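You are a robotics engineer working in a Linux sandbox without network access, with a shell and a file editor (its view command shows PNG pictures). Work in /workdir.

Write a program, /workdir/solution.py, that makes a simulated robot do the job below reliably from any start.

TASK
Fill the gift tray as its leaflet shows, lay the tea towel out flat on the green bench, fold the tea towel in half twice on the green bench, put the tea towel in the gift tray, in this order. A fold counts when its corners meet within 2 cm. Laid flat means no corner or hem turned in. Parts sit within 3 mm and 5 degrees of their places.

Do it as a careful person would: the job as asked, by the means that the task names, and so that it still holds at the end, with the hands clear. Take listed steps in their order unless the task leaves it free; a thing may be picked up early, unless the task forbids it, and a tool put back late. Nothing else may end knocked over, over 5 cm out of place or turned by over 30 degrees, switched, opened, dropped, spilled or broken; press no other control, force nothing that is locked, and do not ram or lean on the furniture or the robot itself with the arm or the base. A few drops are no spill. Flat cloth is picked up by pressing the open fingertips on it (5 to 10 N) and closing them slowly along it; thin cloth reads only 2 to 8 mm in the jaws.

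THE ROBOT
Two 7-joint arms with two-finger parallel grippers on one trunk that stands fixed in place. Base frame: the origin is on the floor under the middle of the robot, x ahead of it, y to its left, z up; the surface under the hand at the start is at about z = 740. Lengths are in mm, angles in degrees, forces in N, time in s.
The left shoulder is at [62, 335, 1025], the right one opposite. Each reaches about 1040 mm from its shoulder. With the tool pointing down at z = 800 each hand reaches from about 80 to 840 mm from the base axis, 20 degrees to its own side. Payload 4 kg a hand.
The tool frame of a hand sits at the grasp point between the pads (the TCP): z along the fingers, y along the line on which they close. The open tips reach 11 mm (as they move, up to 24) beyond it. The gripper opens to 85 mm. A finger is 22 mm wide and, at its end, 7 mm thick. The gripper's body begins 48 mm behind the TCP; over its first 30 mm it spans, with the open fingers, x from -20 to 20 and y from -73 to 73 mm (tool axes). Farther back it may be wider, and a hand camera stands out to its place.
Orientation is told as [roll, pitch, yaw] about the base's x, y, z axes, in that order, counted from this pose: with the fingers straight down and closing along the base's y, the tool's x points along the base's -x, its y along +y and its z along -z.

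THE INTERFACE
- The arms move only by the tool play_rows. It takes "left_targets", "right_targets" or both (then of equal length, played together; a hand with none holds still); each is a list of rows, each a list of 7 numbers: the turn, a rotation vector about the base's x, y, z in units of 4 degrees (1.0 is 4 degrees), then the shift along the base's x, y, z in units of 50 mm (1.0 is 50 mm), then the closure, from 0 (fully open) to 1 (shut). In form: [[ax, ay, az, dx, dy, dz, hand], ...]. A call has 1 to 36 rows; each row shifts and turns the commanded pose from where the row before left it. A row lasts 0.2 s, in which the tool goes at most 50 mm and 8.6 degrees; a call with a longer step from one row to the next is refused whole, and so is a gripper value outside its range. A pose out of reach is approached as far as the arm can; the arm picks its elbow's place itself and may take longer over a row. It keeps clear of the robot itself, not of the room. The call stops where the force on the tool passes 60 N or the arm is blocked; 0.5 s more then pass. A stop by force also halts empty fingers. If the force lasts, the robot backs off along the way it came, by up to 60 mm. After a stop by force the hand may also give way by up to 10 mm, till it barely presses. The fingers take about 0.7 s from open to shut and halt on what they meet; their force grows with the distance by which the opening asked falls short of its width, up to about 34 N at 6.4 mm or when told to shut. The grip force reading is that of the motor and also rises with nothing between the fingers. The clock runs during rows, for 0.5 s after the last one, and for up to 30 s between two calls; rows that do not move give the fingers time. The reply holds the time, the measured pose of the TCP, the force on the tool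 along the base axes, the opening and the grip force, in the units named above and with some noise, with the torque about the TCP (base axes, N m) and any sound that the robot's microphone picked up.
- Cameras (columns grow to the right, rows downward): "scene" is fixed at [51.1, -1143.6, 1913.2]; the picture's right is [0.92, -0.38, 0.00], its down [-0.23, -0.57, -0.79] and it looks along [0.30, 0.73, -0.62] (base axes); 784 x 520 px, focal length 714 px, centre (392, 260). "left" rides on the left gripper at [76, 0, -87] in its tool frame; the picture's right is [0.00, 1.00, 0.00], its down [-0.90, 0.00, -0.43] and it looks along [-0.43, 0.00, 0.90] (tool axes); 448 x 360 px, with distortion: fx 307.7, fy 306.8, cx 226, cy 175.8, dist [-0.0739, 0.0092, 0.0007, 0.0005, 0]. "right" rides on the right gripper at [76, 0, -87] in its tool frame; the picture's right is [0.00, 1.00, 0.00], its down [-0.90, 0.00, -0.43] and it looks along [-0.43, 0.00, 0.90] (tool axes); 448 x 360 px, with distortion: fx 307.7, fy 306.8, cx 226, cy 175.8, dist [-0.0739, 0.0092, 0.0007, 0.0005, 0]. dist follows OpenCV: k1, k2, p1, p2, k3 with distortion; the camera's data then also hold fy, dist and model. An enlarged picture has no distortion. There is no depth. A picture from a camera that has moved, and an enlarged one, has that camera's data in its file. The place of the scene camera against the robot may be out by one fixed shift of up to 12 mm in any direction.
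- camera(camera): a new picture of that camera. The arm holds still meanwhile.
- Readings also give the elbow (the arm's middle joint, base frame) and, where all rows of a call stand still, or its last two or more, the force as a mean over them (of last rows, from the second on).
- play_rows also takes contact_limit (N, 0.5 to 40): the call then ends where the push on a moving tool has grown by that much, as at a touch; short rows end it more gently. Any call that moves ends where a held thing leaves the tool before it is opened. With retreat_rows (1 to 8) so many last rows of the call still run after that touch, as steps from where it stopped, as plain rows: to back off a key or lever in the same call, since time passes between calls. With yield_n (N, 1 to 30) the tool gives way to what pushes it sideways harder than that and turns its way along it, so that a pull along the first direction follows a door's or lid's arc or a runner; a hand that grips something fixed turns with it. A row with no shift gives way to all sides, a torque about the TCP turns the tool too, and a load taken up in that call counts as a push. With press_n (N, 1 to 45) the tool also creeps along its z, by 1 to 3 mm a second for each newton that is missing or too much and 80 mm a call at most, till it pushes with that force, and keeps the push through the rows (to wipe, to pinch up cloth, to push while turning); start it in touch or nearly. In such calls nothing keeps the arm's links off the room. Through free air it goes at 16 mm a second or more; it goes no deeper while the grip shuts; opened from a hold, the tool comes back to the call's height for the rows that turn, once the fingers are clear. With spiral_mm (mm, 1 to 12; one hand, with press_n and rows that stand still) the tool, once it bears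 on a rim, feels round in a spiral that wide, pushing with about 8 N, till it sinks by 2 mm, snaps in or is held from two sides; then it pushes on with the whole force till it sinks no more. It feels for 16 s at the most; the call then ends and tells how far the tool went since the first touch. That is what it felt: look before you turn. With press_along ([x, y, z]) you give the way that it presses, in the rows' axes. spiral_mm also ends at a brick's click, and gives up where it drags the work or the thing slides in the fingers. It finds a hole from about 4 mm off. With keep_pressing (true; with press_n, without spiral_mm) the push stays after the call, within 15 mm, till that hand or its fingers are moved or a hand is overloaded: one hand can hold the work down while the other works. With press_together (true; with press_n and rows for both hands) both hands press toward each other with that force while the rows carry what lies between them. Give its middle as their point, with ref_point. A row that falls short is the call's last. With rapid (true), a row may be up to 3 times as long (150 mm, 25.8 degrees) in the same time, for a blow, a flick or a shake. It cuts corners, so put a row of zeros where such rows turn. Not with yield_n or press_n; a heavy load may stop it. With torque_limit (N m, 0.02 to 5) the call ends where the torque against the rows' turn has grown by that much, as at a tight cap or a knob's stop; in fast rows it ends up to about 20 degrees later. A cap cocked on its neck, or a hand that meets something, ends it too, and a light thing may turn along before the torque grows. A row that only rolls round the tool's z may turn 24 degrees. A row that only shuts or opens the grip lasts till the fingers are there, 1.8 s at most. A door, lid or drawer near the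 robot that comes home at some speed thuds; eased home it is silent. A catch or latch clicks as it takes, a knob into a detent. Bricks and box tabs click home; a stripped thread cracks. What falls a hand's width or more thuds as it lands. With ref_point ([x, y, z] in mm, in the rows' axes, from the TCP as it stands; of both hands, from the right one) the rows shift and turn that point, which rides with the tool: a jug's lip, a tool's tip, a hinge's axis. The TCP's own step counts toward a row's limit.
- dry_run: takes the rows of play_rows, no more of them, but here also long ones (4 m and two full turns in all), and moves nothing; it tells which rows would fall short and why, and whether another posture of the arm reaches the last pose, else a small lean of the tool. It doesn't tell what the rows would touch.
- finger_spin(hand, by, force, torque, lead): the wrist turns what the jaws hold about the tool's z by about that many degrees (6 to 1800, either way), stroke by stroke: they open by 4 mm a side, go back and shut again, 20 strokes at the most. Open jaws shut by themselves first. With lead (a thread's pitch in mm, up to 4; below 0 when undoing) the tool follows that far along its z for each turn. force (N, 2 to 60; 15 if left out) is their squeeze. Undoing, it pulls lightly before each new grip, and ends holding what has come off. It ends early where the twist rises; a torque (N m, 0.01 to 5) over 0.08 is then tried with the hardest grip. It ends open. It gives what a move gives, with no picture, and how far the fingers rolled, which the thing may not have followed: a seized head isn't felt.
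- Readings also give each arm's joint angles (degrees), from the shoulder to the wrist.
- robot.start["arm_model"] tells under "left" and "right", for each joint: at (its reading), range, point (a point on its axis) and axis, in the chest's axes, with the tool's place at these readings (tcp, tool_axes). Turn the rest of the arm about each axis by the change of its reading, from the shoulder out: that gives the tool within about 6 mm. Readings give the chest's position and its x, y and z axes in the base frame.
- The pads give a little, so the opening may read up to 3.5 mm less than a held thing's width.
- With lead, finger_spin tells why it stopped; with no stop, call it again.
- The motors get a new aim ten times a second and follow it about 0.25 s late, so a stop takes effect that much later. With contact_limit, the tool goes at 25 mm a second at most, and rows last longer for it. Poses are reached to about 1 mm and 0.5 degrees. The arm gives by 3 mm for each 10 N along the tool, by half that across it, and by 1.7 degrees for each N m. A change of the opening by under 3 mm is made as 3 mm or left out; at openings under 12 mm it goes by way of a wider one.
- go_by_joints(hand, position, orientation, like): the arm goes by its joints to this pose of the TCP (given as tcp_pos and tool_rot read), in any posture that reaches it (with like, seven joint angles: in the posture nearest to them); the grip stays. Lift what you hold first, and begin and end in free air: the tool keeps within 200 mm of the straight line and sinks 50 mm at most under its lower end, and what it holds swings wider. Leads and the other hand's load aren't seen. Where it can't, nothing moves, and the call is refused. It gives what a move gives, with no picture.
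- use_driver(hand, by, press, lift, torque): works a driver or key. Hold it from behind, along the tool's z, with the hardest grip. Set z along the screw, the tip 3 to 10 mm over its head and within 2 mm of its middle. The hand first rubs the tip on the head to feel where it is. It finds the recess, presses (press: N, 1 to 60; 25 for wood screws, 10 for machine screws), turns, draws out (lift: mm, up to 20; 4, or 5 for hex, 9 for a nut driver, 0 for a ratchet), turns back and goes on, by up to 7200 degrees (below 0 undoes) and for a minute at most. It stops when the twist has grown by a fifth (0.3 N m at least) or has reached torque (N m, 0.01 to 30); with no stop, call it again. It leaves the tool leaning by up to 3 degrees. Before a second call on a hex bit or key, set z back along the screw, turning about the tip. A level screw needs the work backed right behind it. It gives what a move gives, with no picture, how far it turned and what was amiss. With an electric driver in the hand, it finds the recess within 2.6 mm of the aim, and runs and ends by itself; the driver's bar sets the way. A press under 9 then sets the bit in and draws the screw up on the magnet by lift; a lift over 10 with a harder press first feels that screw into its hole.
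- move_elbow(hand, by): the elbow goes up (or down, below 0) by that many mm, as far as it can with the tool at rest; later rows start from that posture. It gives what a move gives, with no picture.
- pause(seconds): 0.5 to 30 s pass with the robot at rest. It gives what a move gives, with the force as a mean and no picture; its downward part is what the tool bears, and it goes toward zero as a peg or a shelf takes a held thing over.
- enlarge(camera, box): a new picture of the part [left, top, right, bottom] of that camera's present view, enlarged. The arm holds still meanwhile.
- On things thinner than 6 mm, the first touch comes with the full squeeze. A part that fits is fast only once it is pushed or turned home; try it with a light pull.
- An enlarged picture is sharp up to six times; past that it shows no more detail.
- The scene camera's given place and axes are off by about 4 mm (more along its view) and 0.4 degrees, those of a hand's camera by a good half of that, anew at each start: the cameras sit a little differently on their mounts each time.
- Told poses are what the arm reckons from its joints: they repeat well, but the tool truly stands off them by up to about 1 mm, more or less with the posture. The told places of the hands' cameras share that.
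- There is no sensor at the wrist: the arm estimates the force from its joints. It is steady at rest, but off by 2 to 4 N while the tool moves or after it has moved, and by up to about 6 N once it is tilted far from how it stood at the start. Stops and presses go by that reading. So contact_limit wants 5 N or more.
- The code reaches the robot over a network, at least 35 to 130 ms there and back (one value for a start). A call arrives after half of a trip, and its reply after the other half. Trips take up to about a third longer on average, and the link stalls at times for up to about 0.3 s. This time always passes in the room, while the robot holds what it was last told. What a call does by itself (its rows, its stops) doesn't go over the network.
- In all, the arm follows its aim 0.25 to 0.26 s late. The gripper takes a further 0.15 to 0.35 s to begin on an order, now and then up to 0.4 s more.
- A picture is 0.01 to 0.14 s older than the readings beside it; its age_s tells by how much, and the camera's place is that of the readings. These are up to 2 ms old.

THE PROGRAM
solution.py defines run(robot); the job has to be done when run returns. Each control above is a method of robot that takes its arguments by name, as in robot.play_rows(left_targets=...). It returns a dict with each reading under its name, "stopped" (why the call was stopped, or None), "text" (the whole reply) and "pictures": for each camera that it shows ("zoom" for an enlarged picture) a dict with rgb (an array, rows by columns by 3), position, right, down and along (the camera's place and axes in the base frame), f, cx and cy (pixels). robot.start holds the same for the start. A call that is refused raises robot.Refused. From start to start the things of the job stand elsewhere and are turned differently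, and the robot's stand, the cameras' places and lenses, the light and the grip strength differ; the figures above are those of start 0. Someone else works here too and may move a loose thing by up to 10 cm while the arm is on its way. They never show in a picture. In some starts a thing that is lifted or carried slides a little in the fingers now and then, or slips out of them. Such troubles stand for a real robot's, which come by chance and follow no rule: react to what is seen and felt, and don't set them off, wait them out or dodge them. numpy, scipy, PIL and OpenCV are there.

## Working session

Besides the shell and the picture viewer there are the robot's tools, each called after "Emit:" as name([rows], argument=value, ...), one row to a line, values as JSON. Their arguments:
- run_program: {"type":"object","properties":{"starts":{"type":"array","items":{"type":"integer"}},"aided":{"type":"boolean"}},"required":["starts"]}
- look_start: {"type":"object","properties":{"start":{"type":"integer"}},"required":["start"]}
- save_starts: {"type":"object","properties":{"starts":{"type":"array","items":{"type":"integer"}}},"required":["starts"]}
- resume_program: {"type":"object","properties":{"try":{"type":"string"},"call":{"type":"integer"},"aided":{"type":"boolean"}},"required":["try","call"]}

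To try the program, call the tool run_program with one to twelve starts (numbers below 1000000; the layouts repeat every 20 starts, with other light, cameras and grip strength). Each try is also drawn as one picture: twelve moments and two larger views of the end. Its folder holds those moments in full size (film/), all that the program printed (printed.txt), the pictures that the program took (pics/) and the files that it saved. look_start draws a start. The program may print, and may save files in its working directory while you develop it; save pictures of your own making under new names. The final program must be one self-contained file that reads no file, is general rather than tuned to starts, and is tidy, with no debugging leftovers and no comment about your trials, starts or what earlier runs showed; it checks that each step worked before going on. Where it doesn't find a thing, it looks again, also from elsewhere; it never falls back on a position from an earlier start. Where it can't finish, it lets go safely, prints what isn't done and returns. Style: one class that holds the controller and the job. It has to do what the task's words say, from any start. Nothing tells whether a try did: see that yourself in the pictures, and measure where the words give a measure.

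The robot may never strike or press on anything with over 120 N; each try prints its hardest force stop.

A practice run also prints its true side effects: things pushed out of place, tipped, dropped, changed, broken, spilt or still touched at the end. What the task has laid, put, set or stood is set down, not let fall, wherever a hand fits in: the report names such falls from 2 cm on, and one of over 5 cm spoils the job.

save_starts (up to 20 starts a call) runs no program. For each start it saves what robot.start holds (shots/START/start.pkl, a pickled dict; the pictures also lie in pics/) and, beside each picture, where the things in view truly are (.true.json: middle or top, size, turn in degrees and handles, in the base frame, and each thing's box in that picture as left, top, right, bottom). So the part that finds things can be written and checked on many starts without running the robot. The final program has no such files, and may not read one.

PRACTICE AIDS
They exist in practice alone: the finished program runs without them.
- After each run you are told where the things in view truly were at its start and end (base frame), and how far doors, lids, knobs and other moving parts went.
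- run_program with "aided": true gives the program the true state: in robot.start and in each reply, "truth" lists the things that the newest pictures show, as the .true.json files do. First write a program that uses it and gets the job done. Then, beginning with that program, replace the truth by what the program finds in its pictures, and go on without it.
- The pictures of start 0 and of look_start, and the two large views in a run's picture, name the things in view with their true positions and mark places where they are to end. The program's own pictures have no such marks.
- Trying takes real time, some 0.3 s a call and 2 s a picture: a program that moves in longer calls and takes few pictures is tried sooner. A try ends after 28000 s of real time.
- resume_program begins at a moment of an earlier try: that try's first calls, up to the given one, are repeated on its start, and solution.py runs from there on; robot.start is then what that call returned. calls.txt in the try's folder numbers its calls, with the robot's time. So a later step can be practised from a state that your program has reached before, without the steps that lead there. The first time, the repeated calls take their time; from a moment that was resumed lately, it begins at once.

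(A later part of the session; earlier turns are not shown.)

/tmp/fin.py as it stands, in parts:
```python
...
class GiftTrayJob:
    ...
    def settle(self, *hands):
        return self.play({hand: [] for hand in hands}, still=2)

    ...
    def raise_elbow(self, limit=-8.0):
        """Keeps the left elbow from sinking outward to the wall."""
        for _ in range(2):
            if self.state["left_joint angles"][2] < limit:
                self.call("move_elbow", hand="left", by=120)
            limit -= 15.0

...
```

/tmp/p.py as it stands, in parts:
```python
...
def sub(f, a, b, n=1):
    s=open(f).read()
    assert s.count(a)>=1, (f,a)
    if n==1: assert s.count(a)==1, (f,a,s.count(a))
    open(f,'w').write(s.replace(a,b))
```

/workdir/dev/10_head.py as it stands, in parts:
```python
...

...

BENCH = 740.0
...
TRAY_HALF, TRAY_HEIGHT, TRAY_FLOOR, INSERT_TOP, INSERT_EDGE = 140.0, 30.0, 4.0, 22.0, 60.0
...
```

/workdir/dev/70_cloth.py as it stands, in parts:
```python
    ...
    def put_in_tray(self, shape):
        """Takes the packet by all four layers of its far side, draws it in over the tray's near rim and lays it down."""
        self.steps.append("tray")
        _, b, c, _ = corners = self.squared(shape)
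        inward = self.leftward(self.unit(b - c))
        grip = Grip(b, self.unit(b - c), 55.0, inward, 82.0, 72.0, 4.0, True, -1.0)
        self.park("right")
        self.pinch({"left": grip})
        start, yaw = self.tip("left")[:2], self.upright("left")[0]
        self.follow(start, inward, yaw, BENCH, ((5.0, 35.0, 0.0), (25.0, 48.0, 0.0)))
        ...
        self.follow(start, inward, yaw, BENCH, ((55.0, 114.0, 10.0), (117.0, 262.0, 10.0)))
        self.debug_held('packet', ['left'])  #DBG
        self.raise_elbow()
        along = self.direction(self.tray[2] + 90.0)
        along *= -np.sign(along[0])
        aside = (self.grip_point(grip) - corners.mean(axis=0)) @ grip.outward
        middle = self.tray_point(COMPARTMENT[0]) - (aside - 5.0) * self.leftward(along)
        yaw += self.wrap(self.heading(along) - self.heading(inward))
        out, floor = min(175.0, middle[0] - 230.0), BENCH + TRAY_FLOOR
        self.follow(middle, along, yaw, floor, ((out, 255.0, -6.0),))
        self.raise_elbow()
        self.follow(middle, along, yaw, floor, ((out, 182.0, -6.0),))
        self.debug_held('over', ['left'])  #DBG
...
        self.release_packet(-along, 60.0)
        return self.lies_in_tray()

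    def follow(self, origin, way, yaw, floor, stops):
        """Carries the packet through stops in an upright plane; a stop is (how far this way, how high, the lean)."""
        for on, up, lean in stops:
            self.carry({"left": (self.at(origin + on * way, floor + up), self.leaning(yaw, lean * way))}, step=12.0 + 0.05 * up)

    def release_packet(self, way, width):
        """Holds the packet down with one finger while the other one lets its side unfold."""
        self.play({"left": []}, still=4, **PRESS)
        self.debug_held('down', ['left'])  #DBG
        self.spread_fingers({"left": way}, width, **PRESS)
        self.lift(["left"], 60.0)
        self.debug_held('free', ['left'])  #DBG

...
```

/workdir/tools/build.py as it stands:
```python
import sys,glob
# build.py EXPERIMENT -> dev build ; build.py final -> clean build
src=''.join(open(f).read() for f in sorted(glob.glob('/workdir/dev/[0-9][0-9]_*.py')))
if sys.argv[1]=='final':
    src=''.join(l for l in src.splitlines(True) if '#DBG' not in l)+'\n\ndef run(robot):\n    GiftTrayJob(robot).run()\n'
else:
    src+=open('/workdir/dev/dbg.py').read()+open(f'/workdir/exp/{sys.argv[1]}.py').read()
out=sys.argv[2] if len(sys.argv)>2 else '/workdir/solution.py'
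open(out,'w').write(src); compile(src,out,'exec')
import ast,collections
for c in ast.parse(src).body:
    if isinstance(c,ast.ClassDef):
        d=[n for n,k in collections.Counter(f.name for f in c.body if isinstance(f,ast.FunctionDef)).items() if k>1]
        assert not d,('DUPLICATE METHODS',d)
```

View /tmp/m.jpg

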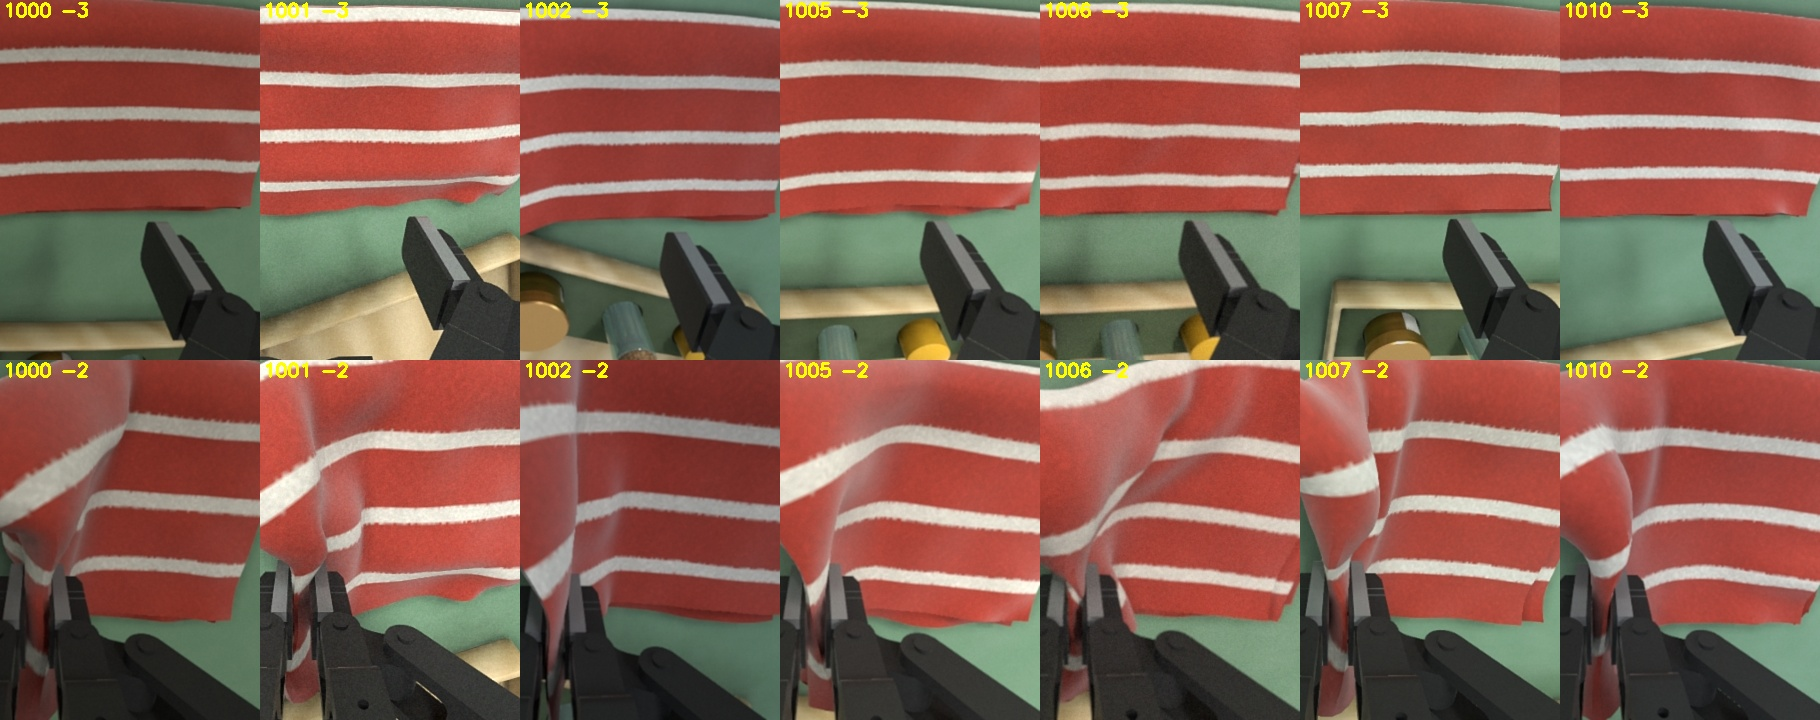

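```bash
cd /workdir && python3 - <<'E'
exec(open('/tmp/p.py').read())
f='dev/70_cloth.py'
sub(f,"draws it in over the tray's near rim and lays it down.","sets its hems down in the tray and lays it down from there.")
sub(f,'''        out, floor = min(175.0, middle[0] - 230.0), BENCH + TRAY_FLOOR
        self.follow(middle, along, yaw, floor, ((out, 255.0, -6.0),))
        self.raise_elbow()
        self.follow(middle, along, yaw, floor, ((out, 182.0, -6.0),))
''','''        floor = BENCH + TRAY_FLOOR
        self.follow(middle, along, yaw, floor, ((88.0, 255.0, 10.0),))
        self.raise_elbow()
        self.follow(middle, along, yaw, floor, ((88.0, 172.0, 10.0),))
        self.settle("left")
''')
sub(f,"((105.0, 150.0, 0.0), (60.0, 126.0, 8.0), (12.0, 88.0, 10.0), (-22.0, 42.0, 6.0), (-50.0, 8.0, 0.0))","((73.0, 142.0, 10.0), (32.0, 124.0, 10.0), (-9.0, 85.0, 8.0), (-36.0, 42.0, 4.0), (-66.0, 8.0, 0.0))")
sub(f,"self.release_packet(-along, 60.0)","self.release_packet(-along, 44.0)")
sub('dev/10_head.py',"TIME_LIMIT = 1100.0","TIME_LIMIT = 3000.0")
E
python3 tools/build.py final /tmp/fin.py && python3 tools/check.py /tmp/fin.py | grep -v 'unused local'; python3 /tmp/mock.py | sed -n 9,24p; python3 tools/build.py final; cmp solution.py /tmp/fin.py; python3 -c "import solution; print(solution.run)"; diff old/solution_b096.py solution.py; grep -n "DBG\|self.note\|debug\|open(" solution.py
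python3 - <<'E'
import numpy as np
for s,c in {1000:[[371,507,745],[317,475,745],[335,487,750],[347,462,757]],1001:[[378,366,745],[403,385,752],[404,405,745],[397,369,751]],1002:[[298,436,751],[315,438,757],[318,446,754],[322,443,750]],1005:[[365,439,745],[388,435,761],[385,450,751],[386,451,745]],1006:[[349,402,747],[391,414,762],[367,424,754],[366,419,751]],1007:[[350,429,757],[317,417,745],[332,428,746],[337,420,761]],1010:[[343,493,753],[304,457,745],[326,486,750],[333,480,762]]}.items():
    c=np.array(c,float); print(s,round(np.linalg.norm(c[:,None]-c[None],axis=-1).max()),end='; ')
E
```

```text
undefined attrs set()
unused methods set()
unused attrs set()
unused globals set()
2 [486.  50. 788.] [92.  0.  0.] 7 True [282.  92.]
5 [456.  49. 854.] [ 92.  -0. -10.] 7 True [286.  62.]
7 [ 394.   47. 1002.] [ 92.  -0. -10.] 7 True [294.   1.]
14 [338. 364. 999.] [ 84.  -0. -10.] 7 True [-15. -88.]
5 [338. 364. 916.] [ 84.   0. -10.] 7 True [-15. -88.]
2 [338. 364. 916.] [ 84.   0. -10.] 7 True [-15. -88.]
2 [353. 363. 886.] [ 84.   0. -10.] 7 True [-15. -73.]
3 [394. 358. 868.] [ 84.   0. -10.] 7 True [-15. -32.]
4 [435. 354. 829.] [84.  0. -8.] 7 True [-15.   9.]
4 [461. 351. 786.] [84.  0. -4.] 7 True [-15.  36.]
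4 [491. 348. 752.] [84.  0.  0.] 7 True [-15.  66.]
4 [491. 348. 752.] [84.  0.  0.] 7 True [-15.  66.]
9 [510. 346. 750.] [84.  0.  0.] 44 True [-15.  85.]
3 [510. 346. 810.] [84.  0.  0.] 44 True [-15.  85.]
True
----
<function run at 0x7f560993dd00>
18c18
< TIME_LIMIT = 1100.0  # s; no step with the towel is begun later
---
> TIME_LIMIT = 3000.0  # s; no step with the towel is begun later
1385c1385
<         """Takes the packet by all four layers of its far side, draws it in over the tray's near rim and lays it down."""
---
>         """Takes the packet by all four layers of its far side, sets its hems down in the tray and lays it down from there."""
1405,1406c1405,1406
<         out, floor = min(175.0, middle[0] - 230.0), BENCH + TRAY_FLOOR
<         self.follow(middle, along, yaw, floor, ((out, 255.0, -6.0),))
---
>         floor = BENCH + TRAY_FLOOR
>         self.follow(middle, along, yaw, floor, ((88.0, 255.0, 10.0),))
1408,1410c1408,1411
<         self.follow(middle, along, yaw, floor, ((out, 182.0, -6.0),))
<         self.follow(middle, along, yaw, floor, ((105.0, 150.0, 0.0), (60.0, 126.0, 8.0), (12.0, 88.0, 10.0), (-22.0, 42.0, 6.0), (-50.0, 8.0, 0.0)))
<         self.release_packet(-along, 60.0)
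---
>         self.follow(middle, along, yaw, floor, ((88.0, 172.0, 10.0),))
>         self.settle("left")
>         self.follow(middle, along, yaw, floor, ((73.0, 142.0, 10.0), (32.0, 124.0, 10.0), (-9.0, 85.0, 8.0), (-36.0, 42.0, 4.0), (-66.0, 8.0, 0.0)))
>         self.release_packet(-along, 44.0)
1000 63; 1001 47; 1002 25; 1005 28; 1006 46; 1007 37; 1010 54; 
```

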